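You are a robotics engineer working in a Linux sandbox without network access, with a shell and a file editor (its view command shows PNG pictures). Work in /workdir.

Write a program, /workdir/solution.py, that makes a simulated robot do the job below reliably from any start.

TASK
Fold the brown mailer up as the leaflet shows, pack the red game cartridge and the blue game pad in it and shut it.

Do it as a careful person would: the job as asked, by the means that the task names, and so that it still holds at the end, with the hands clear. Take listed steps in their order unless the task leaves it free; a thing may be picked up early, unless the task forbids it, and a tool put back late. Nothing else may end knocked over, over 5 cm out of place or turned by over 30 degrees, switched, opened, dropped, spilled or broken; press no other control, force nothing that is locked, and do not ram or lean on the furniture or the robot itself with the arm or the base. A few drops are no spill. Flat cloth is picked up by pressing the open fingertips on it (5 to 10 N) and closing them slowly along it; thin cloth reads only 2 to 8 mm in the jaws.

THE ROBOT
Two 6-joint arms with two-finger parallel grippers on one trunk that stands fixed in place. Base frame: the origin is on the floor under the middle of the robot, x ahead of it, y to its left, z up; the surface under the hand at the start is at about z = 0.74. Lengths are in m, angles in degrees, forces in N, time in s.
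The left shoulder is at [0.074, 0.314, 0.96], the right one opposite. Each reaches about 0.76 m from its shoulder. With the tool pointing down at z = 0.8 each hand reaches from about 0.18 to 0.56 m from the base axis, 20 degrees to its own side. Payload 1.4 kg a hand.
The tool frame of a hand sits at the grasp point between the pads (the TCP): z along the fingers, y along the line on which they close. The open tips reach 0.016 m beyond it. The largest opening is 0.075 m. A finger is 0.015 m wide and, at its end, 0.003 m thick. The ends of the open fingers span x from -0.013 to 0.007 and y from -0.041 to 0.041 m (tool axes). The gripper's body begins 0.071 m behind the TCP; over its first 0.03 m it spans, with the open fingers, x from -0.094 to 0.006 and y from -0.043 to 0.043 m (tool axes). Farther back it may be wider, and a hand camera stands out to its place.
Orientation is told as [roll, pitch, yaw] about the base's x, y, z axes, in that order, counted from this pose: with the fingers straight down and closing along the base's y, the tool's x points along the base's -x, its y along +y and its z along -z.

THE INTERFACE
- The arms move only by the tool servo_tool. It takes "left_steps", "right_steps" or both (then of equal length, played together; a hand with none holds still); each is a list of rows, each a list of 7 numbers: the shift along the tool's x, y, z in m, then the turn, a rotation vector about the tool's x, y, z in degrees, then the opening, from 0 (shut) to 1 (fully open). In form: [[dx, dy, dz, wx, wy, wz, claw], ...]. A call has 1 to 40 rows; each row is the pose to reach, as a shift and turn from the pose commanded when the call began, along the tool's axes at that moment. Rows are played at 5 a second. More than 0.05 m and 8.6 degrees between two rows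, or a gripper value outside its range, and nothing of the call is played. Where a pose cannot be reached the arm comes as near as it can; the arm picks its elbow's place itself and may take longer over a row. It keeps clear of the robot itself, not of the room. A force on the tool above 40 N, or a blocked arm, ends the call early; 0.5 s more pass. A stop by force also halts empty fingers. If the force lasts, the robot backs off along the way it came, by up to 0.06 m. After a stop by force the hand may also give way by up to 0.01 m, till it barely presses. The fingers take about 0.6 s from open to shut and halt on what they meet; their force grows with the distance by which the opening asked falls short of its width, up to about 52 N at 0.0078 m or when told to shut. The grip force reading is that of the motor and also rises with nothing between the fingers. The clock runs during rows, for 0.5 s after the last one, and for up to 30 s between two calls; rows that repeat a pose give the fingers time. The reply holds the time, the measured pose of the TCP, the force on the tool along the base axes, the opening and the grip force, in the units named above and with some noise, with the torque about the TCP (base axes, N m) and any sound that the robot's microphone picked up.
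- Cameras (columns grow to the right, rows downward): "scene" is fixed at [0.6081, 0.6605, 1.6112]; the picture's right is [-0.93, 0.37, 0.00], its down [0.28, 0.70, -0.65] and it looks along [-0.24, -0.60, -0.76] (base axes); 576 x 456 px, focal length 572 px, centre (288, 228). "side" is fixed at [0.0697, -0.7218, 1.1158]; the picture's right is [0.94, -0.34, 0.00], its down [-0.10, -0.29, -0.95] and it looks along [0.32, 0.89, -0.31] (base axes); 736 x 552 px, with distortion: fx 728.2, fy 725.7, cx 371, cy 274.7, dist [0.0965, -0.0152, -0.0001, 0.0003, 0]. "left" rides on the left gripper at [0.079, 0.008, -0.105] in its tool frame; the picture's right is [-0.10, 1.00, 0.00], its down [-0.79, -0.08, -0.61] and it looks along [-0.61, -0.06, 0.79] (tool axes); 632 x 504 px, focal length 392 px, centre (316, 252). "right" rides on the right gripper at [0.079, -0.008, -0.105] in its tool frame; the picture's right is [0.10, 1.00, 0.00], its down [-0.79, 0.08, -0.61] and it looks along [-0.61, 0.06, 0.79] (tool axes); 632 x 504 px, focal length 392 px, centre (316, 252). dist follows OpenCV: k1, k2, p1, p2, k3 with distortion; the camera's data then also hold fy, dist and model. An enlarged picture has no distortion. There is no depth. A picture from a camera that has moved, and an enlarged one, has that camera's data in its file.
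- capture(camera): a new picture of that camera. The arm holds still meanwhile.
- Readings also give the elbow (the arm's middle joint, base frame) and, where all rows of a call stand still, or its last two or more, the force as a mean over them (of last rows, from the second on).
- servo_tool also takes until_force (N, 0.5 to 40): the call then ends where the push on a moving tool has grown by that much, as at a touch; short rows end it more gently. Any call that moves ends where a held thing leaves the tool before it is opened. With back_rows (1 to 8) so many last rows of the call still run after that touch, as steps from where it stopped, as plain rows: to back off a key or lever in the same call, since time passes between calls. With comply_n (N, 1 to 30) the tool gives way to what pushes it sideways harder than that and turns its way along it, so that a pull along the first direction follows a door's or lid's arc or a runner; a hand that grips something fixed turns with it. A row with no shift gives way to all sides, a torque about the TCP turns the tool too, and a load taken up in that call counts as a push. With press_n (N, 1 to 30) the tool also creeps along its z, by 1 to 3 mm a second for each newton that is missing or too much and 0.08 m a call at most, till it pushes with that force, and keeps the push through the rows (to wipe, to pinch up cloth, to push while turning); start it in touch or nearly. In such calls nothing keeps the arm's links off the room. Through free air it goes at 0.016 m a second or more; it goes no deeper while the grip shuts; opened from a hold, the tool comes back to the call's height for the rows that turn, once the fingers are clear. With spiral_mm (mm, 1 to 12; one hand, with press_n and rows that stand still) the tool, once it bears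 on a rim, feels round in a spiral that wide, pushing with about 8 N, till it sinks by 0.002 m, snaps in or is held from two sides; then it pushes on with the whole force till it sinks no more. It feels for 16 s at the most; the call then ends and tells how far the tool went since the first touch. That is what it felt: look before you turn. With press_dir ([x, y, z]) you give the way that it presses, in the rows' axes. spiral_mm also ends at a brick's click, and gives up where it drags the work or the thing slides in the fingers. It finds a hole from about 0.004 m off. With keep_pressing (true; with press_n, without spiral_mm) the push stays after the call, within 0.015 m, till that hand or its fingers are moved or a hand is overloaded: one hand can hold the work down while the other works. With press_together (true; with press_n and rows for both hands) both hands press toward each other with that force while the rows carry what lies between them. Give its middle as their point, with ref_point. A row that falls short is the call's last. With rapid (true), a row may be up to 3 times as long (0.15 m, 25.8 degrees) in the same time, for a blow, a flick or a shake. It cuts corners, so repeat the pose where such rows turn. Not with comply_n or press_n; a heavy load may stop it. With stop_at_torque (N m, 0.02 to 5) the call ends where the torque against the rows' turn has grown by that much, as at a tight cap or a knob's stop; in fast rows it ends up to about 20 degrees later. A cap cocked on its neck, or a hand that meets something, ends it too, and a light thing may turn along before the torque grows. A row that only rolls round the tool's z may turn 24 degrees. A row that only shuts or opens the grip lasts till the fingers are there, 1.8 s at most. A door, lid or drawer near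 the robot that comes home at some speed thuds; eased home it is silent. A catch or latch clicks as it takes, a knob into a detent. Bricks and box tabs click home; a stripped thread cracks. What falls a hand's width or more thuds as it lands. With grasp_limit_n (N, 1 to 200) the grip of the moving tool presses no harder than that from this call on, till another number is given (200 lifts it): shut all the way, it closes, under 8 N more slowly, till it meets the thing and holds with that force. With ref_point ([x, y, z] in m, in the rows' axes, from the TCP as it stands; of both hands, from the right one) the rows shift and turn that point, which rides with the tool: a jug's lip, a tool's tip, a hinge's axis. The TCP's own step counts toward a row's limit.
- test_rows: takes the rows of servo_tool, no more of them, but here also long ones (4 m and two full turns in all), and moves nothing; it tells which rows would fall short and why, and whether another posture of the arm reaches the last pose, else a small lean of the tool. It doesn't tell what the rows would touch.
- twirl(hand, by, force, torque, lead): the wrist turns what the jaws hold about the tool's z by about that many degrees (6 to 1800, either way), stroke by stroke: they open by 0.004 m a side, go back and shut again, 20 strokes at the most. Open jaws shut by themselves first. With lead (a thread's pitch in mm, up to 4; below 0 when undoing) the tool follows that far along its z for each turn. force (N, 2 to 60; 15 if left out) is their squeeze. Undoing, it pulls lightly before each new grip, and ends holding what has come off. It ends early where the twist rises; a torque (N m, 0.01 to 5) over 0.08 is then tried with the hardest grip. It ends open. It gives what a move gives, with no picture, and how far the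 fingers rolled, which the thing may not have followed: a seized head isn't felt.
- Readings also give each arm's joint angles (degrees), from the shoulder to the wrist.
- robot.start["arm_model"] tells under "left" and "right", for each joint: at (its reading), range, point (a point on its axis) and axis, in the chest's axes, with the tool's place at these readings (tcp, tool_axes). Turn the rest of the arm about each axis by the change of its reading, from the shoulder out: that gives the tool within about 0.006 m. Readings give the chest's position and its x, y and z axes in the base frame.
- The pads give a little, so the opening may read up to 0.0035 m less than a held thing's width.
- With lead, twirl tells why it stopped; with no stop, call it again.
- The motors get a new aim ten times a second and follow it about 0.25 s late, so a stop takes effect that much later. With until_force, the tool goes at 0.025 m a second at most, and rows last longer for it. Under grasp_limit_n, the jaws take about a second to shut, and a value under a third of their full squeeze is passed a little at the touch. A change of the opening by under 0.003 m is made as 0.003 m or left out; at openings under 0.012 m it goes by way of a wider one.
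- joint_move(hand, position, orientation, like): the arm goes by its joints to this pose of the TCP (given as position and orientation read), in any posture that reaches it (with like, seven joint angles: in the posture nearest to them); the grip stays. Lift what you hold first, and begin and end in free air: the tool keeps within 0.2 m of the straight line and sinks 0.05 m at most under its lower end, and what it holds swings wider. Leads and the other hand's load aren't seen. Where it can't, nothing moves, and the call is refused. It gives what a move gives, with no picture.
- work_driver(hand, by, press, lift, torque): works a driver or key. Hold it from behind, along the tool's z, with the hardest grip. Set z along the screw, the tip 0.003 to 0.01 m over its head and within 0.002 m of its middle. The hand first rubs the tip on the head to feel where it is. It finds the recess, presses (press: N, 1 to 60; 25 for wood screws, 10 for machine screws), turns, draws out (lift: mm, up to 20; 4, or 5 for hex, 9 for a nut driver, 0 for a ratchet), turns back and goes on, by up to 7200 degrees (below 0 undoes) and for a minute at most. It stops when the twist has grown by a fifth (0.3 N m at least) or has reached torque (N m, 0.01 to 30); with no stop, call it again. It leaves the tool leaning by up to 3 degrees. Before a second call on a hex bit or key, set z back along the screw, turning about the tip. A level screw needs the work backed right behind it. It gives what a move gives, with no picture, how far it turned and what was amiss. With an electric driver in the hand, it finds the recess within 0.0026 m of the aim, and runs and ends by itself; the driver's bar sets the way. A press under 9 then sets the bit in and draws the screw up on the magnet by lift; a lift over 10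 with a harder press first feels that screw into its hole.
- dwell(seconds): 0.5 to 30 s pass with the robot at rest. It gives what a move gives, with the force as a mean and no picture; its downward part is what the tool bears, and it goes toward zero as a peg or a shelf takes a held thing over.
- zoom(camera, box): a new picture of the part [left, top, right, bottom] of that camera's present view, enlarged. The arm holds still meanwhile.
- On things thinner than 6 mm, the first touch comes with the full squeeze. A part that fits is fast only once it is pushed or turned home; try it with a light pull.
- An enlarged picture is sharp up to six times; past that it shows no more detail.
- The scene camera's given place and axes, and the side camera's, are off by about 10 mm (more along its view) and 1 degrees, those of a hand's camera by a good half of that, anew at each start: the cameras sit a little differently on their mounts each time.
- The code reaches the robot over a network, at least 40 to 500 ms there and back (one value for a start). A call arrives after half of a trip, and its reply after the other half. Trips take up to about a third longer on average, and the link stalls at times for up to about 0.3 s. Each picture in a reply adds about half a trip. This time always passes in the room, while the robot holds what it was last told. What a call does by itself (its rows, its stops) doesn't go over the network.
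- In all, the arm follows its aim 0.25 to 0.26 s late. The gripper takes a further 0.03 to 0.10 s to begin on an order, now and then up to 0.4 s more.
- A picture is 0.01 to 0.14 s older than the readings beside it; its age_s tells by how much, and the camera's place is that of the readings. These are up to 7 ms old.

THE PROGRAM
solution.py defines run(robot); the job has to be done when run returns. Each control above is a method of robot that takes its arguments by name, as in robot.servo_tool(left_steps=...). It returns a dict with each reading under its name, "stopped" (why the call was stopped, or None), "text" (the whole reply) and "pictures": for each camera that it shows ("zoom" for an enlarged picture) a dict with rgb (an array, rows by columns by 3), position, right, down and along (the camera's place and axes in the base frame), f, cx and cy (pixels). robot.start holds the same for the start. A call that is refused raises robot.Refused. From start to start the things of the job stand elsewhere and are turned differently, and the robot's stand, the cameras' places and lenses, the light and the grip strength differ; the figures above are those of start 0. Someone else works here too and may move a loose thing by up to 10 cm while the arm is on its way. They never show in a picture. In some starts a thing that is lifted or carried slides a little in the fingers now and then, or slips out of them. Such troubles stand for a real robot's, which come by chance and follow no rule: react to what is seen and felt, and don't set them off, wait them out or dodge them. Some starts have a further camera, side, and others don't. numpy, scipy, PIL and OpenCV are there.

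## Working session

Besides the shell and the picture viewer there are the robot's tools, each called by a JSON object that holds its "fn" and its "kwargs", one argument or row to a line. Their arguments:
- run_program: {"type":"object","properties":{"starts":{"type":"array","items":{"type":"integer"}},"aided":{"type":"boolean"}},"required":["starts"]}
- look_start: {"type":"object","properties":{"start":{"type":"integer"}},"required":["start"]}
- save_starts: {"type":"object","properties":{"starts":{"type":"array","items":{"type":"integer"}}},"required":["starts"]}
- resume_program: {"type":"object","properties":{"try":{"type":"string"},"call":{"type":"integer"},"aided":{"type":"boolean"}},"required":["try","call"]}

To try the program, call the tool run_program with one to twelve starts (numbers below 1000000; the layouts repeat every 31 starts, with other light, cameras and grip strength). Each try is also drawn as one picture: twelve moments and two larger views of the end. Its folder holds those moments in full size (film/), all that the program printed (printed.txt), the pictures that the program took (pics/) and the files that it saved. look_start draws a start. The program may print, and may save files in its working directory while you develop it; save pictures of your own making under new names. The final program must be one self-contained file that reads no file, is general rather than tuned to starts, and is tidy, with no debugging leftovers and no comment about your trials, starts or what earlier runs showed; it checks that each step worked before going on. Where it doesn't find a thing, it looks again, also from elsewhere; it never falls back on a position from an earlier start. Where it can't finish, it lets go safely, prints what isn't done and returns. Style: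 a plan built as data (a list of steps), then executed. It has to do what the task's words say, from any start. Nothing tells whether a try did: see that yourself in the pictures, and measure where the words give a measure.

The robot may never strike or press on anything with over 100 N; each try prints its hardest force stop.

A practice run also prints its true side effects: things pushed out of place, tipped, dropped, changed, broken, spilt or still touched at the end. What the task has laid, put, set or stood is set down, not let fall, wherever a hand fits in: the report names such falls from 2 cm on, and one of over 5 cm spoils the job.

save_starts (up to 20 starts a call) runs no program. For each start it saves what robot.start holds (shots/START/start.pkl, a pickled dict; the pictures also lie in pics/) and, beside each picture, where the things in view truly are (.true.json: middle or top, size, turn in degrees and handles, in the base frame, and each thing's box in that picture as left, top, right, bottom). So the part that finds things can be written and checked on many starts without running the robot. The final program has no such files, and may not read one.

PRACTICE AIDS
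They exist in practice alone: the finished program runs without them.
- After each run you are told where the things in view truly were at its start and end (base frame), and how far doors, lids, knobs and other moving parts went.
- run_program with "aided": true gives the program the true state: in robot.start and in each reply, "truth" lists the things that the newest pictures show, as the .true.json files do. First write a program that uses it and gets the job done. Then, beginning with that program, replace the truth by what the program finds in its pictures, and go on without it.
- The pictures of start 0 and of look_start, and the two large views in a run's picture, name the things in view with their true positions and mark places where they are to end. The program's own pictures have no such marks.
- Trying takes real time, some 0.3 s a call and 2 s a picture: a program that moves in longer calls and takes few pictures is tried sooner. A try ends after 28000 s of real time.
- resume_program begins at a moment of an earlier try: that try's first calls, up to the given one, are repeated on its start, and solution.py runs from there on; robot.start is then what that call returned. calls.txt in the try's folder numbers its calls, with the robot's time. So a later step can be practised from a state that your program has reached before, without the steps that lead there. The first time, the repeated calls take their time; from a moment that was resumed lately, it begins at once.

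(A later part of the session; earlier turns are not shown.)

```bash
cd /workdir; cat src/d_belief.py src/e_hands.py
```

```text
from c_see import *

# ---------------------------------------------------------------- what is known of the mailer and the arms

POSE, ANGLES, PLAY = slice(0, 6), slice(6, 22), slice(22, 28)
ARM = {"left": slice(28, 45), "right": slice(45, 62)}
ARM_SPREAD = [1.5, 1.0, 1.0, 2.5, 2.5, 2.5, 2, 2, 2, 0.3, 0.3, 0.6, 0.6, 0.6, 0.15, 0.15, 0.15]
JOINT_SAG = np.array([0, 0.04, 0.12, 0.35, 0.6, 0.6])


def gravity_sag(hand, q):
    """How far the arm's own weight bends each joint beyond its reading."""
    frames = arm_frames(hand, q)
    spots = np.array([f[:3, 3] for f in frames[2:5]] + [place(frames[6], (-30, 0, -80))]) / 1000
    weights = np.outer([10.5, 6.4, 3.9, 6.9], (0, 0, -1))
    return JOINT_SAG * [np.cross(spots - f[:3, 3] / 1000, weights)[max(j - 2, 0) + (j > 1) - (j == 5):].sum(0) @ f[:3, axis]
                        for j, (f, (_, axis)) in enumerate(zip(frames, LINKS))]


class Belief:
    """Mean and covariance of the mailer's pose, its crease angles and the errors of both arms."""

    def __init__(self, mounts):
        self.mounts, self.nudged = mounts, None
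        self.x = np.zeros(62)
        self.cov = np.diag(np.r_[np.zeros(28), ARM_SPREAD, ARM_SPREAD] ** 2)

    def mailer(self, x=None):
        p = (self.x if x is None else x)[POSE]
        return shift(p[0], p[1], TABLE + p[3]) @ spin(2, p[2]) @ spin(0, p[4]) @ spin(1, p[5])

    def angle(self, crease):
        return self.x[ANGLES][CREASES.index(crease)]

    def _base_error(self, hand, x):
        return arm_base(hand) @ motion([*x[ARM[hand]][6:11], 0]) @ inverse(arm_base(hand))

    def true_tool(self, hand, reading):
        q = joints_for(hand, reading)[0]
        return self._tool(hand, q + gravity_sag(hand, q), self.x)

    def _tool(self, hand, q, x):
        return self._base_error(hand, x) @ arm_frames(hand, q + x[ARM[hand]][:6] + x[PLAY])[-1]

    def _camera(self, hand, q, x):
        return self._tool(hand, q, x) @ self.mounts[hand] @ motion(x[ARM[hand]][11:])

    def command_for(self, hand, tool):
        """The reading at which the tool truly has this pose, and the room to the arm's limits there."""
        q = joints_for(hand, inverse(self._base_error(hand, self.x)) @ tool)[0]
        reading = arm_frames(hand, q - gravity_sag(hand, q) - self.x[ARM[hand]][:6])[-1]
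        return reading, min(joints_for(hand, reading)[1], joints_for(hand, tool)[1])

    def loosen(self, index, spread, value=None):
        """Forget what was known of one number."""
        self.cov[index, :] = self.cov[:, index] = 0
        self.cov[index, index] = spread ** 2
        if value is not None:
            self.x[index] = value

    def expect(self, crease, angle, spread):
        self.loosen(ANGLES.start + CREASES.index(crease), spread, angle)

    def jostle(self, distance, angle):
        self.cov[POSE, POSE] += np.diag(np.array([distance, distance, angle, 0, 0, 0]) ** 2)

    def _views(self, hand, q, x):
        """Poses that take each panel from the flat blank into the camera's frame."""
        return inverse(self._camera(hand, q, x)) @ self.mailer(x) @ panel_frames(x[ANGLES])

    def _edges_in_view(self, picture, views, angles, hidden):
        """Numbers of the rim points that show in the picture."""
        g = views[RIM_PANEL]
        eyes = -np.einsum("pij,pi->pj", views[:, :3, :3], views[:, :3, 3])
        toward = unit(eyes[RIM_PANEL] - RIM_POINT)
        face, cut = toward[:, 2] * np.sign(RIM_POINT[:, 2]), (toward * RIM_OUT).sum(1)
        bend = np.abs(np.r_[0, angles])[np.maximum(RIM_PANEL, RIM_BEYOND)]
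        keep = np.where(RIM_BEYOND < 0, (face > 0.05) | (cut > 0.15), (bend > 35) & (RIM_POINT[:, 2] < 0) & (face > 0.05))
        points = np.einsum("nij,nj->ni", g[:, :3, :3], RIM_POINT) + g[:, :3, 3]
        at = pixels(picture, points)
        size = np.array(hidden.shape[::-1])
        keep &= (points[:, 2] > 50) & (at > 6).all(1) & (at < size - 7).all(1)
        keep[keep] = ~hidden[at[keep, 1].astype(int), at[keep, 0].astype(int)]
        chosen = np.flatnonzero(keep)
        clear = np.ones(len(chosen), bool)
        for panel, (view, eye) in enumerate(zip(views, eyes)):
            local = (points[chosen] - view[:3, 3]) @ view[:3, :3]
            for level in (-0.4 * CARD, 0.4 * CARD):
                part = (level - eye[2]) / (local[:, 2] - eye[2] + 1e-9)
                hit = panel_at(eye + part[:, None] * (local - eye)) == panel
                clear &= ~(hit & (part > 0) & (part < 0.995) & (RIM_PANEL[chosen] != panel))
        return chosen[clear], (face > 0.05)[chosen[clear]]

    def worth(self, picture, camera, hidden, wanted):
        """How well a picture from this camera pose would tell the wanted numbers of the state."""
        views = inverse(camera) @ self.mailer() @ panel_frames(self.x[ANGLES])
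        rims = self._edges_in_view(picture, views, self.x[ANGLES], hidden)[0][::3]
        if len(rims) < 20:
            return -np.inf
        if self.nudged is None or (self.nudged[0] != self.x).any():
            self.nudged = self.x.copy(), np.array([self.mailer(x) @ panel_frames(x[ANGLES]) for x in self.x + 0.01 * np.eye(62)[:22]])
        _, _, share, jac = edge_slopes(picture, rims, views, inverse(camera) @ self.nudged[1])
        information = jac.T * (share * np.where(RIM_BEYOND[rims] < 0, 0.02, 0.005)) @ jac
        spread = np.maximum(np.diag(self.cov)[:22], 1e-4)
        spread[wanted] = np.maximum(spread[wanted], 25)
        return -np.log(np.diag(np.linalg.inv(information + np.diag(1 / spread)))[wanted] + 0.3).mean()

    def see(self, picture, hand, reading, hidden):
        """Fit the mailer's edges to a picture of a hand's camera."""
        q = joints_for(hand, reading)[0]
        q = q + gravity_sag(hand, q)
        for index in range(PLAY.start, PLAY.stop):
            self.loosen(index, 0.15, 0.0)
        rgb = cv2.GaussianBlur(picture["rgb"].astype(np.float32), (0, 0), 0.9)
        shade = np.dstack([np.log(rgb.mean(2) + 12), 3 * (rgb[..., 0] - rgb[..., 2]) / (rgb[..., 0] + rgb[..., 2] + 24)])
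        hidden = hidden | robot_mask(rgb)
        values, vectors = np.linalg.eigh(self.cov)
        root = vectors[:, values > 1e-8] * np.sqrt(values[values > 1e-8])
        own = np.r_[0:28, ARM[hand]]
        own = own[np.diag(self.cov)[own] > 1e-8]
        start, z = self.x.copy(), np.zeros(root.shape[1])
        for blur in (10, 6, 3, 1.5, 0, 0, 0):
            x = start + root @ z
            views = self._views(hand, q, x)
            rims, near = self._edges_in_view(picture, views, x[ANGLES], hidden)
            if len(rims) < 20:
                return None
            moved = np.array([self._views(hand, q, x + 0.01 * np.eye(62)[i]) for i in own])
            at, normal, share, jac = edge_slopes(picture, rims, views, moved)
            jac = jac @ root[own]
            reach = 4 if not blur else int(min(7 * blur, 3 * norm(jac).max()) + 4)
            offsets = np.arange(-reach, reach + 0.01, 0.5)
            strength = edge_strength(shade, hidden, at, normal, offsets)
            if blur:
                z = self._scan(z, jac, strength * share[:, None], offsets, blur)
            else:
                z, information, found = self._settle(z, jac, strength, share, offsets)
        self.x = start + root @ z
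        self.cov = root @ np.linalg.solve(information, root.T)
        self.last = dict(at=at, normal=normal, found=found, rims=rims, play=self.x[PLAY].copy(), near=near, views=self._views(hand, q, self.x))
        self.x[PLAY] = 0
        return found.mean()

    @staticmethod
    def _scan(z, jac, strength, offsets, blur):
        """Search along the ways in which the picture can differ most from what is expected."""
        strength = cv2.GaussianBlur(cv2.dilate(strength.astype(np.float32), np.ones((1, 2 * int(blur) + 1))), (0, 1), blur)
        strength -= np.median(strength, axis=1, keepdims=True) * 0.5
        sizes, ways = np.linalg.eigh(jac.T @ jac)
        ways = [way for way in ways.T[::-1][:12] if np.percentile(abs(jac @ way), 98) > 0.4 * blur]
        rows, step = np.arange(len(jac)), np.zeros_like(z)
        for way in ways * 3:
            span = min(3.5, offsets[-1] / np.percentile(abs(jac @ way), 98))
            tried = step + np.linspace(-span, span, 41)[:, None] * way
            index = np.clip(np.round((tried @ jac.T - offsets[0]) * 2), 0, len(offsets) - 1).astype(int)
            step = tried[np.argmax(strength[rows, index].sum(1) - 0.75 * ((z + tried) ** 2).sum(1))]
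        return z + step

    @staticmethod
    def _settle(z, jac, strength, share, offsets):
        """Least squares on the nearest edge to each rim point."""
        inner = strength[:, 1:-1]
        peaks = (inner >= strength[:, :-2]) & (inner > strength[:, 2:])
        best = np.argmax(inner * peaks * np.exp(-(offsets[1:-1] / 2.5) ** 2), axis=1) + 1
        rows = np.arange(len(best))
        before, top, after = (strength[rows, best + k] for k in (-1, 0, 1))
        miss = offsets[best] + 0.25 * np.clip((before - after) / (before - 2 * top + after - 1e-9), -1, 1)
        step = np.zeros_like(z)
        for _ in range(4):
            weight = peaks[rows, best - 1] * (top > 0.2) * top * share / (1 + ((miss - jac @ step) / 1.5) ** 2) ** 2 / 2.5 ** 2
            information = jac.T * weight @ jac + np.eye(len(z))
            step = np.linalg.solve(information, jac.T * weight @ miss - z)
        return z + step, information, (weight > 0) & (abs(miss - jac @ step) < 1.5)


def edge_slopes(picture, rims, views, moved):
    """Rim points in the picture: place, normal, weight, and how far each nudge of the views shifts them across."""
    panel, point = RIM_PANEL[rims], np.c_[RIM_POINT[rims], np.ones(len(rims))]
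    points = np.einsum("nij,nj->ni", views[panel, :3], point)
    at = pixels(picture, points)
    along = pixels(picture, points + np.einsum("nij,nj->ni", views[panel, :3, :3], np.cross(RIM_OUT[rims], (0, 0, 1)))) - at
    normal = unit(along)[:, ::-1] * (1, -1)
    moved = pixels(picture, np.einsum("knij,nj->kni", moved[:, panel, :3], point))
    return at, normal, np.clip(norm(along) / 2, 0.1, 1), ((moved - at) * normal).sum(2).T / 0.01


def robot_mask(rgb):
    """The robot's hands: large, dark and without colour."""
    level = np.percentile(rgb.max(2), 85)
    dark = (rgb.max(2) < 0.42 * level) & (rgb[..., 0] - rgb[..., 2] < 0.2 * rgb[..., 0] + 3)
    dark = cv2.morphologyEx(dark.astype(np.uint8), cv2.MORPH_OPEN, np.ones((9, 9)))
    return cv2.dilate(dark, np.ones((11, 11))) > 0


def edge_strength(shade, hidden, at, normal, offsets):
    """For each point, how clearly (0 to 1) an edge runs along it at each offset across it."""
    spots = at[:, None] + np.r_[offsets[0] - 1, offsets[0] - 0.5, offsets, offsets[-1] + 0.5, offsets[-1] + 1][:, None] * normal[:, None]
    along = (normal[:, ::-1] * (1, -1))[:, None]
    profile = sum(sample(shade, spots + k * along) for k in (-3, -1.5, 0, 1.5, 3)) / 5
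    rise = norm(profile[:, 4:] - profile[:, :-4])
    return rise ** 2 / (rise ** 2 + 0.1 ** 2) * (sample(hidden.astype(np.float32), spots[:, 2:-2]) < 0.5)
from d_belief import *

# ---------------------------------------------------------------- moving the hands

OPEN = 75.0
TIP = 16.0
# A finger in slices: place along the tool's z, how far it reaches along -x, and its thickness.
FINGER = [(14.5, -6, 3), (8, -12, 4), (0, -20, 5.5), (-10, -29, 7), (-22, -40, 12), (-36, -62, 17), (-50, -97, 22)]


STIFFNESS = np.radians([80, 80, 80, 10, 10, 10]) * 1000

# A point of a hand's path: its pose, its opening (None: as before) and the force that its tips are to exert there.
Stop = namedtuple("Stop", "pose grip push", defaults=(None, (0, 0, 0)))


class Trouble(Exception):
    """A step cannot be done."""


def tip_levers(hand, q):
    """For each joint, the torque that balances a unit force of the tips along x, y and z."""
    frames = arm_frames(hand, q)
    tips = place(frames[-1], (0, 0, TIP))
    return np.array([np.cross(f[:3, axis], tips - f[:3, 3]) for f, (_, axis) in zip(frames, LINKS)])


def pushing(hand, command, force):
    """The command at which the soft joints hold the tips at this place against a force."""
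    q = joints_for(hand, command)[0]
    return arm_frames(hand, q + tip_levers(hand, q) @ force * (1 / STIFFNESS + JOINT_SAG / 1000))[-1]


def _hand_balls():
    finger = [(x, t / 2, z, t / 2) for z, far, t in FINGER
              for x in np.linspace(6 - t / 2, far + t / 2, 2 + int(-far / 16))]
    body = [(x, y, -74, 13) for x in np.linspace(-86, -6, 5) for y in (-31, -15.5, 0, 15.5, 31)]
    body += [(-46, 0, z, 31) for z in (-112, -140, -166)]
    body += [(x, 0, -125, 12) for x in (0, 25, 50)] + [(85, 0, -120, 20)]
    return np.array(finger), np.array(body, float)


FINGER_BALLS, BODY_BALLS = _hand_balls()


def robot_balls(hand, tool, opening):
    """Balls (x, y, z, radius) that stand for a hand and its arm."""
    finger = FINGER_BALLS + (0, opening / 2, 0, 0)
    balls = np.vstack([finger, finger * (1, -1, 1, 1), BODY_BALLS])
    balls[:, :3] = place(tool, balls[:, :3])
    frames = arm_frames(hand, joints_for(hand, tool)[0])
    elbow, wrist = place(frames[2], (0, 0, 60)), frames[3][:3, 3]
    arm = np.c_[np.vstack([np.linspace(elbow, wrist, 6), frames[4][:3, 3]]), (40, 40, 42, 46, 54, 60, 56)]
    return np.vstack([balls, arm])


def stand_gap(balls):
    """Least distance of balls from the robot's stand, a beam with a post under each shoulder."""
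    x, y, z, radius = balls.T
    beam = np.hypot(np.maximum(x - 170, 0), np.maximum(z - 870, 0))
    post = np.hypot(np.maximum(np.hypot(x - 60, abs(y) - 300) - 60, 0), np.maximum(z - 1020, 0))
    return (np.minimum(beam, post) - radius).min()


def _panel_sides():
    sides = np.tile([0, 0, 1e3], (len(PANELS), 16, 1))
    for i, (*_, outline) in enumerate(PANELS.values()):
        hull = cv2.convexHull(np.float32(outline))[:, 0]
        out = unit(np.roll(hull, -1, 0) - hull)[:, ::-1] * (1, -1)
        sides[i, :len(hull)] = np.c_[out, (out * hull).sum(1)]
    return sides


PANEL_SIDES = _panel_sides()


def panel_gaps(balls, panels):
    """Least distance of balls from each of the panels, which are given by their poses."""
    local = np.einsum("pji,pnj->pni", panels[:, :3, :3], balls[None, :, :3] - panels[:, None, :3, 3])
    beside = (np.einsum("pni,pki->pnk", local[..., :2], PANEL_SIDES[..., :2]) - PANEL_SIDES[:, None, :, 2]).max(2)
    return (np.hypot(np.maximum(beside, 0), local[..., 2]) - np.minimum(balls[:, 3], 42) - CARD / 2).min(1)


def ball_gap(a, b):
    return (norm(a[:, None, :3] - b[None, :, :3]) - a[:, None, 3] - b[None, :, 3]).min()


class Hands:
    """Moves the hands to true poses: the errors that the belief knows of are taken out of each command."""

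    def __init__(self, robot, belief):
        self.robot, self.belief, self.reply = robot, belief, robot.start
        self.sent = {hand: read_pose(self.reply, hand) for hand in HANDS}
        self.grip = {hand: min(self.opening(hand), OPEN) for hand in HANDS}

    def opening(self, hand):
        return self.reply[hand + "_opening"] * 1000

    def reading(self, hand):
        return read_pose(self.reply, hand)

    def pose(self, hand):
        return self.belief.true_tool(hand, self.reading(hand))

    def bearing(self, hand):
        """The true pose of a hand that pushes on something, and the force of its tips."""
        q = joints_for(hand, self.reading(hand))[0]
        torques = (joints_for(hand, self.sent[hand])[0] - q) * STIFFNESS
        trust = 1 / np.array([4, 4, 4, 1, 1, 1])
        force = np.linalg.lstsq(tip_levers(hand, q) * trust[:, None], torques * trust, rcond=None)[0]
        return self.belief.true_tool(hand, arm_frames(hand, q - torques * JOINT_SAG / 1000)[-1]), force

    def aim(self, hand):
        return self.belief.true_tool(hand, self.sent[hand])

    def balls(self, hand):
        return robot_balls(hand, self.pose(hand), self.opening(hand))

    def room(self, hand, pose):
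        """How far a pose is from the arm's limits and from the robot's stand."""
        return min(self.belief.command_for(hand, pose)[1], stand_gap(robot_balls(hand, pose, 50)))

    def _rows(self, hand, stops, pace):
        """Commands in short steps through stops, each a pose or a Stop."""
        rows, last, grip = [], self.sent[hand], self.grip[hand]
        for stop in stops:
            pose, opening, push = stop if isinstance(stop, Stop) else Stop(stop)
            opening = grip if opening is None else opening
            command, room = self.belief.command_for(hand, pose)
            command = pushing(hand, command, push)
            if min(room, joints_for(hand, command)[1]) < 0:
                raise Trouble(f"the {hand} hand cannot reach {np.round(pose[:3, 3])}")
            way = twist(inverse(last) @ command)
            count = int(max(norm(way[:3]) / pace, norm(way[3:]) / min(7.5, pace / 2), abs(opening - grip) / (2.5 * pace))) + 1
            rows += [(between(last, command, k / count), grip + (opening - grip) * k / count) for k in range(1, count + 1)]
            last, grip = command, opening
        return rows

    def move(self, paths, pace=12.0, rest=1, **options):
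        """Play paths for one hand or both; pace is in mm a row. Tells whether they ran to their end."""
        rows = {hand: self._rows(hand, stops, pace) for hand, stops in paths.items()}
        count = max(map(len, rows.values())) + rest
        rows = {hand: (r + r[-1:] * count)[:count] for hand, r in rows.items()}
        for first in range(0, count, 40):
            steps = {hand + "_steps": [[*(twist(inverse(self.sent[hand]) @ command) / (1e3, 1e3, 1e3, 1, 1, 1)).tolist(),
                                        float(np.clip(grip / OPEN, 0, 1))] for command, grip in r[first:first + 40]]
                     for hand, r in rows.items()}
            self.reply = self.robot.servo_tool(**steps, **options)
            for hand, r in rows.items():
                self.sent[hand], self.grip[hand] = r[first:first + 40][-1]
            if self.reply["stopped"]:
                print("stopped:", self.reply["stopped"])
            astray = [hand for hand in rows if norm((self._motor_aim(hand) - self.sent[hand])[:3, 3]) > 35]
            for hand in rows if self.reply["stopped"] else astray:
                print("astray", hand, (self._motor_aim(hand) - self.sent[hand])[:3, 3])
                self.sent[hand] = self._motor_aim(hand)
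            if self.reply["stopped"] or astray:
                return False
        return True

    def _motor_aim(self, hand):
        """The command that the motors really follow, told by their torques; the robot may have cut a move short."""
        q = joints_for(hand, self.reading(hand))[0]
        frames = arm_frames(hand, q)
        force, torque = np.array(self.reply[hand + "_contact_force"]), np.array(self.reply[hand + "_ft_torque"]) * 1000
        torques = [(np.cross((frames[-1] - f)[:3, 3], force) + torque) @ f[:3, axis] for f, (_, axis) in zip(frames, LINKS)]
        return arm_frames(hand, q - torques / STIFFNESS)[-1]

    def go(self, hand, *stops, **options):
        return self.move({hand: stops}, **options)

    def set_grip(self, hand, opening, **options):
        return self.go(hand, Stop(self.aim(hand), opening), **{"pace": 30, "rest": 3, **options})

    def settle(self, hand, pose, within=1.0, tries=3, most=25.0):
        """Lead the command past the pose until the soft arm has really got there."""
        for _ in range(tries):
            now, aim = self.pose(hand), self.aim(hand)
            if norm(pose[:3, 3] - now[:3, 3]) < within and norm(twist(inverse(now) @ pose)[3:]) < within:
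                return
            lead = aim[:3, 3] - now[:3, 3]
            aim[:3, :3] = pose[:3, :3] @ now[:3, :3].T @ aim[:3, :3]
            aim[:3, 3] = pose[:3, 3] + lead * min(1, most / (norm(lead) + 1e-6))
            self.go(hand, aim)

    def snap(self, camera):
        return self.robot.capture(camera=camera)["pictures"][camera]
```

```bash
cd /workdir; cat src/f_job.py dev/xp.py dev/x7lib.py
```

```text
from e_hands import *

# ---------------------------------------------------------------- the job

ALONG_PANEL = np.array([[0, 0, -1, 0], [1, 0, 0, 0], [0, -1, 0, 0], [0, 0, 0, 1.0]])


def upright(spot, yaw=0.0, lean=0.0, toward=0.0):
    """Tool with its tips at a spot, fingers down, its body leaning toward a compass direction."""
    return shift(*spot) @ spin(2, toward) @ spin(1, lean) @ spin(2, yaw - toward) @ DOWN @ shift(z=-TIP)


def beside(crease, x, z, slope, camera, pitch=0.0, opening=0.0):
    """Tool with its outer fingertip at (x, z) of a crease's frame and its fingers rising from there at a slope.

    The camera is on the +y or -y side of that frame, and pitch leans the hand toward the camera."""
    return (crease @ shift(x, 0, z) @ spin(1, -slope) @ ALONG_PANEL @ spin(2, 90 - 90 * camera)
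            @ spin(1, -pitch) @ shift(0, -camera * opening / 2, -TIP))


def pointing(tips, back, camera):
    """Tool with its tips at a spot, its body in one direction from there and its camera about in another."""
    z = -unit(np.asarray(back, float))
    y = unit(np.cross(z, camera))
    pose = shift(*tips)
    pose[:3, :3] = np.c_[np.cross(y, z), y, z]
    return pose @ shift(z=-TIP)


def polar(radius, angle, outside=0.0):
    """A point of a panel that is folded by an angle, or that far outside of it, in the crease's frame."""
    return radius * cos(angle) + outside * sin(angle), radius * sin(angle) - outside * cos(angle)


class Job:
    def __init__(self, robot):
        self.robot = robot
        start = robot.start
        self.belief = Belief({hand: fit_mount(start["pictures"][hand], hand, start[hand + "_opening"] * 1000)[0]
                              for hand in HANDS})
        self.hands = Hands(robot, self.belief)

    # ------------------------------------------------------------ places

    def panels(self, **changed):
        angles = [changed.get(crease, self.belief.angle(crease)) for crease in CREASES]
        return self.belief.mailer() @ panel_frames(angles)

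    def crease(self, name, along=0.0, **changed):
        """Frame on a crease: x out along the unfolded panel, z to the inside; along is a place on the flat blank."""
        parent, (x, y), axis, _ = PANELS[name]
        origin = (along, y) if axis[0] else (x, along)
        return self.panels(**changed)[PANEL[parent]] @ shift(*origin) @ spin(2, atan2(axis[0], -axis[1]))

    def spot(self, x, y, z=0.0):
        return place(self.belief.mailer(), (x, y, z))

    def heading(self):
        return self.belief.x[2]

    @staticmethod
    def near_side(crease):
        """Which side of a crease's frame is toward the robot."""
        return -np.sign(crease[0, 1])

    def gap(self, hand, pose, opening, other=None, panels=None):
        """How far a hand at this pose keeps from the table, the mailer and the other arm."""
        balls = robot_balls(hand, pose, opening)
        other = self.hands.balls(OTHER[hand]) if other is None else other
        return min((balls[:, 2] - balls[:, 3]).min() - TABLE, ball_gap(balls, other),
                   panel_gaps(balls, self.panels() if panels is None else panels).min())

    # ------------------------------------------------------------ travelling

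    def travel(self, hand, goal, opening=None):
        """Through free air to a pose, by the shortest way that keeps clear."""
        ends = [Stop(self.hands.aim(hand), self.hands.grip[hand]), Stop(goal, self.hands.grip[hand] if opening is None else opening)]
        other, panels = self.hands.balls(OTHER[hand]), self.panels()
        end_gaps = [self.gap(hand, pose, grip, other, panels) for pose, grip, _ in ends]
        end_room = min(1, *(self.hands.room(hand, end.pose) for end in ends))

        def spare(pose, grip, _):
            need = min(18, *(gap + 0.25 * norm(pose[:3, 3] - end.pose[:3, 3]) for gap, end in zip(end_gaps, ends)))
            return self.gap(hand, pose, grip, other, panels) - need if self.hands.room(hand, pose) >= end_room else -99

        nodes = ends + [Stop(way, grip) for pose, grip, _ in ends for far in (30, 80) for way in (pose @ shift(z=-far), shift(z=far) @ pose)]
        for count, slack in ((0, 2), (40, 2), (120, 10)):
            nodes = nodes[:10] + [node for node in self._waypoints(hand, ends, count) if spare(*node) > -slack]
            path = self._route(hand, nodes, lambda stop: spare(*stop) > -slack)
            if path:
                if not self.hands.go(hand, *path, pace=35):
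                    raise Trouble(f"the {hand} hand was held up on its way")
                return
        raise Trouble(f"no free way for the {hand} hand")

    @staticmethod
    def _waypoints(hand, ends, count):
        """Poses scattered over the room between and above two ends."""
        chance = np.random.default_rng(0)
        for _ in range(count):
            part = chance.uniform()
            pose = arm_frames(hand, sum(w * joints_for(hand, end.pose)[0] for w, end in zip((1 - part, part), ends)))[-1]
            spot = ends[0].pose[:3, 3] * (1 - part) + ends[1].pose[:3, 3] * part + chance.uniform((-130, -110, 10), (60, 110, 190))
            pose = spin(2, joints_for(hand, pose)[0][0]) @ spin(1, chance.uniform(-45, 5)) @ spin(2, -joints_for(hand, pose)[0][0]) @ pose
            pose[:3, 3] = spot
            yield Stop(pose, ends[1].grip)

    def _route(self, hand, nodes, clear):
        """The shortest clear chain of legs from the first node to the second."""
        cost = np.array([[25 + norm(twist(inverse(a.pose) @ b.pose) * (1, 1, 1, 2, 2, 2)) for b in nodes] for a in nodes])
        legs = {}
        for _ in range(150):
            length, before = dijkstra(cost, indices=0, return_predecessors=True)
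            if np.isinf(length[1]):
                break
            chain = [1]
            while chain[0]:
                chain.insert(0, before[chain[0]])
            for a, b in zip(chain, chain[1:]):
                if (a, b) not in legs:
                    poses = self._leg(hand, nodes[a].pose, nodes[b].pose)
                    legs[a, b] = list(map(Stop, poses, np.linspace(nodes[a].grip, nodes[b].grip, len(poses) + 1)[1:]))
                    if not all(map(clear, legs[a, b][::-1])):
                        cost[a, b] = np.inf
                        break
            else:
                return [stop for leg in zip(chain, chain[1:]) for stop in legs[leg]]
        return None

    @staticmethod
    def _leg(hand, a, b):
        """Poses from a to b: the tips on a straight line, the hand turning as its joints would."""
        (qa, _), (qb, _) = joints_for(hand, a), joints_for(hand, b)
        count = int(np.ceil(max(norm(b[:3, 3] - a[:3, 3]) / 25, norm(twist(inverse(a) @ b)[3:]) / 6) - 1e-3))
        poses = []
        for part in np.arange(1, count + 1) / max(count, 1):
            pose = arm_frames(hand, qa + (qb - qa) * part)[-1]
            pose[:3, 3] = a[:3, 3] + (b[:3, 3] - a[:3, 3]) * part
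            poses.append(pose)
        return poses[:-1] + [b]

    def stand_by(self, hand):
        self.travel(hand, upright((300, 330 * SIDE[hand], TABLE + 170)))

    # ------------------------------------------------------------ looking

    def camera(self, hand, pose=None):
        return (self.hands.pose(hand) if pose is None else pose) @ self.belief.mounts[hand]

    def glance(self, hand):
        """Take a picture from where the hand is and fit the mailer to it."""
        picture = self.hands.snap(hand)
        hidden = ball_mask(picture, self.camera(hand), self.hands.balls(OTHER[hand]), 8)
        return self.belief.see(picture, hand, self.hands.reading(hand), hidden)

    def viewpoints(self, hand, target, distances=(220, 280)):
        """Poses of the tool from which its camera has a target in the free, upper part of its picture."""
        toward_base = atan2(*(arm_base(hand)[:3, 3] - target)[1::-1])
        to_tool = spin(0, -13) @ inverse(self.belief.mounts[hand])
        for distance in distances:
            for rise, count in ((80, 6), (60, 10), (42, 12), (25, 12)):
                for bearing in toward_base + np.arange(count) * 360 / count:
                    for roll in (0, 50, -50):
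                        pose = (shift(*target) @ spin(2, bearing) @ spin(1, -rise) @ shift(distance) @ spin(1, -90)
                                @ spin(2, -90 + roll) @ to_tool)
                        if self.hands.room(hand, pose) > 6:
                            yield pose

    def look(self, hand, *creases, unlike=()):
        """Look at the mailer from where its place and the named creases show best."""
        wanted = [0, 1, 2] * (not creases) + [ANGLES.start + CREASES.index(crease) for crease in creases]
        panels, other = self.panels(), self.hands.balls(OTHER[hand])
        target = np.mean([place(panels[PANEL[name]], (*np.mean(PANELS[name][3], 0), 0)) for name in creases or ["base"]], 0)
        lens, now, best = self.robot.start["pictures"][hand], self.hands.aim(hand), []
        own = ball_mask(lens, self.camera(hand, now), robot_balls(hand, now, OPEN)[:2 * len(FINGER_BALLS) + 25], 5)
        for pose in self.viewpoints(hand, target):
            camera = self.camera(hand, pose)
            if self.gap(hand, pose, OPEN, other, panels) > 25 and all(norm(camera[:3, 3] - spot) > 90 for spot in unlike):
                effort = norm(joints_for(hand, pose)[0] - joints_for(hand, now)[0]) / 500
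                best.append((self.belief.worth(lens, camera, own | ball_mask(lens, camera, other, 8), wanted) - effort, pose))
        if not best:
            raise Trouble("no place to look from")
        pose = max(best, key=lambda view: view[0])[1]
        self.travel(hand, pose, OPEN)
        return self.glance(hand)
from f_job import *
import pickle, os, time, json
np.set_printoptions(precision=1, suppress=True, linewidth=200)
TN={'front wall':'front','back wall':'back','tuck flap':'flap','left lid wing':'left wing','right lid wing':'right wing'}
def short(n): return ''.join(w[0].upper() if w in('left','right') else w[:3] for w in n.split())
class Spy:
    def __init__(s,robot,n=0):
        s.r=robot; s.start=robot.start; s.Refused=robot.Refused; s.n=n; s.ang={}; s.things={}; s.note(robot.start)
    def note(s,r):
        s.fresh=set()
        for t in r.get('truth',[]):
            if 'now' in t: k=TN.get(t['name'][13:],t['name'][13:]); s.ang[k]=t['now']; s.fresh.add(k)
            else: s.things[t['name']]=t
        snd=[l for l in r.get('text','').split('\n') if 'sound' in l or 'heard' in l]
        if snd: print('   SOUND',s.n,snd)
    def __getattr__(s,k):
        f=getattr(s.r,k)
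        def g(*a,**kw):
            r=f(*a,**kw); s.n+=1; s.note(r); return r
        return g
def dev_job(robot,src=None,call=None):
    spy=Spy(robot,call or 0)
    if src:
        ck=pickle.load(open(f'/workdir/runs/{src}/ck{call}.pkl','rb'))
        spy.start=dict(robot.start); spy.start['pictures']=ck['pictures']
        j=Job.__new__(Job); j.__dict__.update(ck['job']); j.robot=spy; j.belief=Belief(ck['mounts']); j.belief.x,j.belief.cov=ck['x'],ck['cov']
        j.hands=Hands(spy,j.belief); j.hands.sent,j.hands.grip=ck['sent'],ck['grip']; spy.ang={**ck['ang'],**spy.ang}; spy.things={**ck['things'],**spy.things}
    else: j=Job(spy)
    see=j.belief.see
    def logged(picture,hand,reading,hidden,*a,**kw):
        b=j.belief; x0,c0=b.x.copy(),b.cov.copy(); q=see(picture,hand,reading,hidden,*a,**kw)
        pickle.dump(dict(picture=picture,hand=hand,reading=reading,hidden=np.packbits(hidden),x=x0,cov=c0,mounts=b.mounts,ang=dict(spy.ang),fresh=spy.fresh,things=spy.things,x1=b.x.copy()),open(f'see{spy.n:03d}.pkl','wb'))
        sd=np.sqrt(np.diag(b.cov))
        print(f'  see#{spy.n}',hand,'q',q and round(q,2),'pose',b.x[:3],'d',b.x[:3]-x0[:3],' '.join(f'{short(c)} {x0[6+i]:.0f}>{b.x[6+i]:.1f}~{sd[6+i]:.1f}({spy.ang.get(c)}{"" if c in spy.fresh else "?"})' for i,c in enumerate(CREASES) if c0[6+i,6+i]>4 or abs(b.x[6+i]-spy.ang.get(c,0))>3))
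        return q
    j.belief.see=logged
    return j
def ck(j,tag=''):
    j.hands.move({'left':[j.hands.aim('left')]},rest=0)
    s=j.robot
    pickle.dump(dict(job={k:v for k,v in j.__dict__.items() if k not in('robot','belief','hands') and not callable(v)},pictures={h:s.start['pictures'][h] for h in HANDS},mounts=j.belief.mounts,x=j.belief.x,cov=j.belief.cov,sent=j.hands.sent,grip=j.hands.grip,ang=s.ang,things=s.things),open(f'ck{s.n}.pkl','wb'))
    print(f'== ck {s.n} {tag} t={j.hands.reply["time_s"]}',tr(j))
def tr(j):
    s=j.robot; t=s.things.get('brown mailer')
    return f'{t and t["centre"]} {t and t["yaw"]} {t and t["tilt"]} '+' '.join(f'{short(k)} {v}{"" if k in s.fresh else "?"}' for k,v in s.ang.items() if abs(v)>0.4)
def show(j,h,tag='',K=None,pt=(0,0,TIP)):
    K=j.belief.mailer() if K is None else K; P=inverse(K)@j.hands.pose(h); A=inverse(K)@j.hands.aim(h)
    print(f'  {tag} #{j.robot.n} {h} tip',place(P,pt),'lead',place(A,pt)-place(P,pt),'F',np.array(j.hands.reply[h+'_contact_force'])@K[:3,:3],'op',round(j.hands.opening(h),1),'|',tr(j))
def seed(j):
    t=j.robot.things['brown mailer']
    for i,(v,s) in enumerate(zip([t['centre'][0]*1000,t['centre'][1]*1000,t['yaw']],(3,3,1))): j.belief.loosen(i,s,v)
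def sync(j,*names):
    for c in names or CREASES:
        if c in j.robot.fresh: j.belief.expect(c,j.robot.ang[c],0.3)
def guess(j,name,a):
    j.belief.expect(name,a,8); sync(j,name)
def stiff(j,h):
    H=j.hands; q=joints_for(h,H.reading(h))[0]; qs=joints_for(h,H.sent[h])[0]; Fr=arm_frames(h,q)
    F=np.array(H.reply[h+'_contact_force']); Tq=np.array(H.reply[h+'_ft_torque'])
    tau=np.array([(np.cross((Fr[6][:3,3]-f[:3,3])/1000,F)+Tq)@f[:3,a] for f,(_,a) in zip(Fr,LINKS)])
    print('    dq',(q-qs).round(2).tolist(),'tau',tau.round(2).tolist(),'k',(tau/np.radians(q-qs)).round(0).tolist())
def force(j,h):
    H=j.hands; q=joints_for(h,H.reading(h))[0]; qs=joints_for(h,H.sent[h])[0]; Fr=arm_frames(h,q); p=place(Fr[6],(0,0,TIP))
    J=np.array([np.cross(f[:3,a],p-f[:3,3]) for f,(_,a) in zip(Fr,LINKS)]); w=1/np.array([4,4,4,1,1,1.])
    return np.linalg.lstsq(J*w[:,None],(qs-q)*STIFFNESS*w,rcond=None)[0]
def follow(j):
    if not j.robot.fresh: j.tp=getattr(j,"tp",None); return
    """move the believed pose by as much as the true pose has moved since the last call"""
    t=j.robot.things['brown mailer']; p=np.array([t['centre'][0]*1000,t['centre'][1]*1000,t['yaw']])
    if hasattr(j,'tp'): d=p-j.tp; d[2]=wrap(d[2]); j.belief.x[:3]+=d
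    j.tp=p
from xp import *
def press_poses(j,panel,spots,opening):
    corners=np.array([(x,y*(opening/2+3),TIP) for x in (-6,6) for y in (-1,1)])
    for x,y in spots:
        for toward in range(0,360,30):
            for turn,lean in [(180,l) for l in (0,15,25,35,44)]+[(0,l) for l in (14,28)]+[(t,l) for t in (90,270,135,225) for l in (20,35,45,53) if not opening]:
                pose=upright((x,y,0),toward+turn,lean,toward)
                at=place(pose,corners*(1,1.2,1))
                if (panel_at(at)==PANEL[panel]).all(): yield (x,y,toward,turn,lean),j.belief.mailer()@shift(z=CARD-place(pose,corners)[:,2].min())@pose
def press_plan(j,hand,panel,spots,avoid,opening,force):
    best=[]
    for tag,pose in press_poses(j,panel,spots,opening):
        room=min(j.hands.room(hand,pose),j.hands.room(hand,shift(z=25)@pose))
        if room<4: continue
        command=pushing(hand,pose,(0,0,-force)); room=min(room,joints_for(hand,command)[1]); lead=norm((command-pose)[:3,3])
        balls=robot_balls(hand,pose,opening)
        if room<2 or (balls[:,2]-balls[:,3])[2*len(FINGER_BALLS):].min()<TABLE+8: continue
        gap=min(min(ball_gap(balls,other)-5,np.min(panel_gaps(balls,panels)[moved],initial=99)) for other,panels,moved in avoid)
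        best.append((min(gap,15)+0.3*min(room,15)-0.05*lead-0.5*max(lead-100,0),gap,room,lead,*tag,pose))
    b=max(best,key=lambda v:v[0]); print('  hold',np.round(b[:-1])); return b[-1]
def press_on(j,hand,panel,spots,avoid,opening=50,force=17):
    """Press a flat panel on the table with both fingertips, out of the way of what is to come."""
    pose=press_plan(j,hand,panel,spots,avoid,opening,force)
    j.travel(hand,shift(z=22)@pose,opening); j.hands.go(hand,shift(z=4)@pose,pace=8,rest=0); j.hands.go(hand,Stop(pose,None,(0,0,-force)),pace=20,rest=0)
    j.holding=(hand,pose,force)
def let_go(j):
    h,pose,_=j.holding; j.hands.go(h,pose,pose@shift(z=-40),pace=25,rest=0); j.holding=None
def st(j,h,K,pt,*names):
    P,F=j.hands.bearing(h); p=place(inverse(K)@P,pt); F=F@K[:3,:3]; b=atan2(p[2],p[0])
    return f'[r{np.hypot(p[0],p[2]):.1f} b{b:.1f} y{p[1]:.0f} Fr{F[0]*cos(b)+F[2]*sin(b):.1f} Ft{F[2]*cos(b)-F[0]*sin(b):.1f} '+' '.join(f'{short(n)}={j.robot.ang[n]}{"" if n in j.robot.fresh else "?"}' for n in names)+']'
def raised(panels): return [i for i,p in enumerate(panels) if p[2,2]<0.99]
def sweep(j,h,K,pt,pose_at,bias,start,end,push=4,step=22,most=12,names=()):
    """Lead a fingertip round a crease, pushing as hard as the panel has resisted so far."""
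    a=start
    for _ in range(int((end-start)/step*2)+3):
        goal=min(a+step,end)
        j.hands.go(h,*[Stop(pose_at(x),None,K[:3,:3]@np.insert(polar(-bias(x),x,-push),1,0)) for x in np.linspace(a,goal,4)[1:]],pace=9,rest=0)
        P,F=j.hands.bearing(h); p=place(inverse(K)@P,pt); F=F@K[:3,:3]; a=goal+wrap(atan2(p[2],p[0])-goal)
        push=np.clip(F[2]*cos(a)-F[0]*sin(a)+0.3*(goal-a>3),0,most); print('   ',round(goal),st(j,h,K,pt,*names))
        if a>end-2.5: return True
    return False
def fold_flat(j,h,name,along,reach,peak,panel,spots,hold=0):
    H=j.hands; op=30; K=j.crease(name,along); c=j.near_side(K); W=lambda x,z: K[:3,:3]@(x,0,z); pt=(0,c*op/2,TIP); g=OTHER[h]
    T=lambda x,z,s: beside(K,x,z,s,c,0,op); S=lambda: st(j,h,K,pt,name)
    over=lambda b: T(*polar(reach-np.interp(b,(0,30,60),(2,8,13)),b),np.interp(b,(65,125),(72,45)))
    avoid=[(robot_balls(h,over(a),op),P,raised(P)) for a in np.linspace(10,peak,6) for P in [j.panels(**{name:a})]]
    press_on(j,g,panel,spots,avoid); _,gp,gf=j.holding
    r=reach-1
    j.travel(h,T(r+13,14,81),op); j.hands.snap('scene')
    seat=lambda s,P:[T(r+13,12,s),T(r+11,3,s),Stop(T(r+5,-1,s),None,W(0,-2)),Stop(T(r,-1,s),None,W(-2,-5)),Stop(T(r,-1,s),None,W(-P,-5))]
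    H.move({h:seat(81,10),g:[Stop(gp,None,W(6,-gf))]},pace=7,rest=0); print('seat',S())
    H.go(h,*[Stop(T(*polar(r,a,1),81),None,W(*polar(-np.interp(a,(0,10),(10,14)),a,-min(.45*a,6)))) for a in (1,8,16,26,36)],pace=9,rest=0); print('lift',S())
    H.move({h:[T(*polar(r+2,36),81),T(r+18,30,81),T(r+18,12,72),*seat(72,4)[1:-2],Stop(over(1),None,W(-4,0))],g:[Stop(gp,None,W(3,-gf))]},pace=10,rest=0); print('again',S())
    sweep(j,h,K,pt,over,lambda b: np.interp(b,(10,60),(5,2)),1,peak,names=[name]+['right front ear','left front ear']*(name=='front'))
    if hold: H.reply=j.robot.dwell(seconds=hold); print('held',S())
    rest=(0.64 if hold else 0.58)*(peak-11.5)
    H.move({h:[over(a) for a in np.linspace(peak,rest-15,6)]+[shift(z=35)@over(rest-15)],g:[Stop(gp,None,W(0,-gf))]},pace=14,rest=0); print('rest',S(),tr(j))
    let_go(j); sync(j,name)

def back_path(j,along=0):
    K=j.crease('back',along); c=j.near_side(K)
    over=lambda b: beside(K,*polar(np.interp(b,(1,7,16),(166,162,138)),b),np.interp(b,(0,15,60,130),(27,30,62,65)),c,0,OPEN)
    return K,c,over
def raise_back(j,h,peak=130,hold=6):
    H=j.hands; g=OTHER[h]; K,c,over=back_path(j); pt=(0,c*OPEN/2,TIP); names=['back','lid','flap','right back ear','left back ear']; S=lambda: st(j,h,K,pt,*names)
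    avoid=[(robot_balls(h,over(a+4),OPEN),P,raised(P)) for a in np.linspace(40,peak,4) for P in [j.panels(back=a,lid=7)]]
    gp=j.belief.mailer()@upright((0,-7,CARD+1),0,25,270); j.travel(g,shift(z=70)@gp,0); H.go(g,gp@shift(z=-40),gp,Stop(gp,None,(0,0,-10))); j.holding=g,gp,10
    T=lambda x,z: beside(K,x,z,27,c,0,OPEN)
    j.travel(h,T(215,22),OPEN); H.settle(h,T(215,22),2); j.hands.snap('scene')
    H.go(h,T(190,11),T(166,4),pace=8); print('under',S())
    H.go(h,*[Stop(over(b),None,(0,0,1.5)) for b in (4,7,11,16,22)],pace=8,rest=0); print('lifted',S())
    sweep(j,h,K,pt,over,lambda b:0,22,peak+4,push=1.5,step=30,most=4,names=names)
    H.reply=j.robot.dwell(seconds=hold); print('held',S())
    H.go(h,*[over(b) for b in np.linspace(peak,55,6)],over(55)@shift(z=-75),pace=20,rest=0); print('rest',S())
    let_go(j); sync(j,'back','lid','flap')
```

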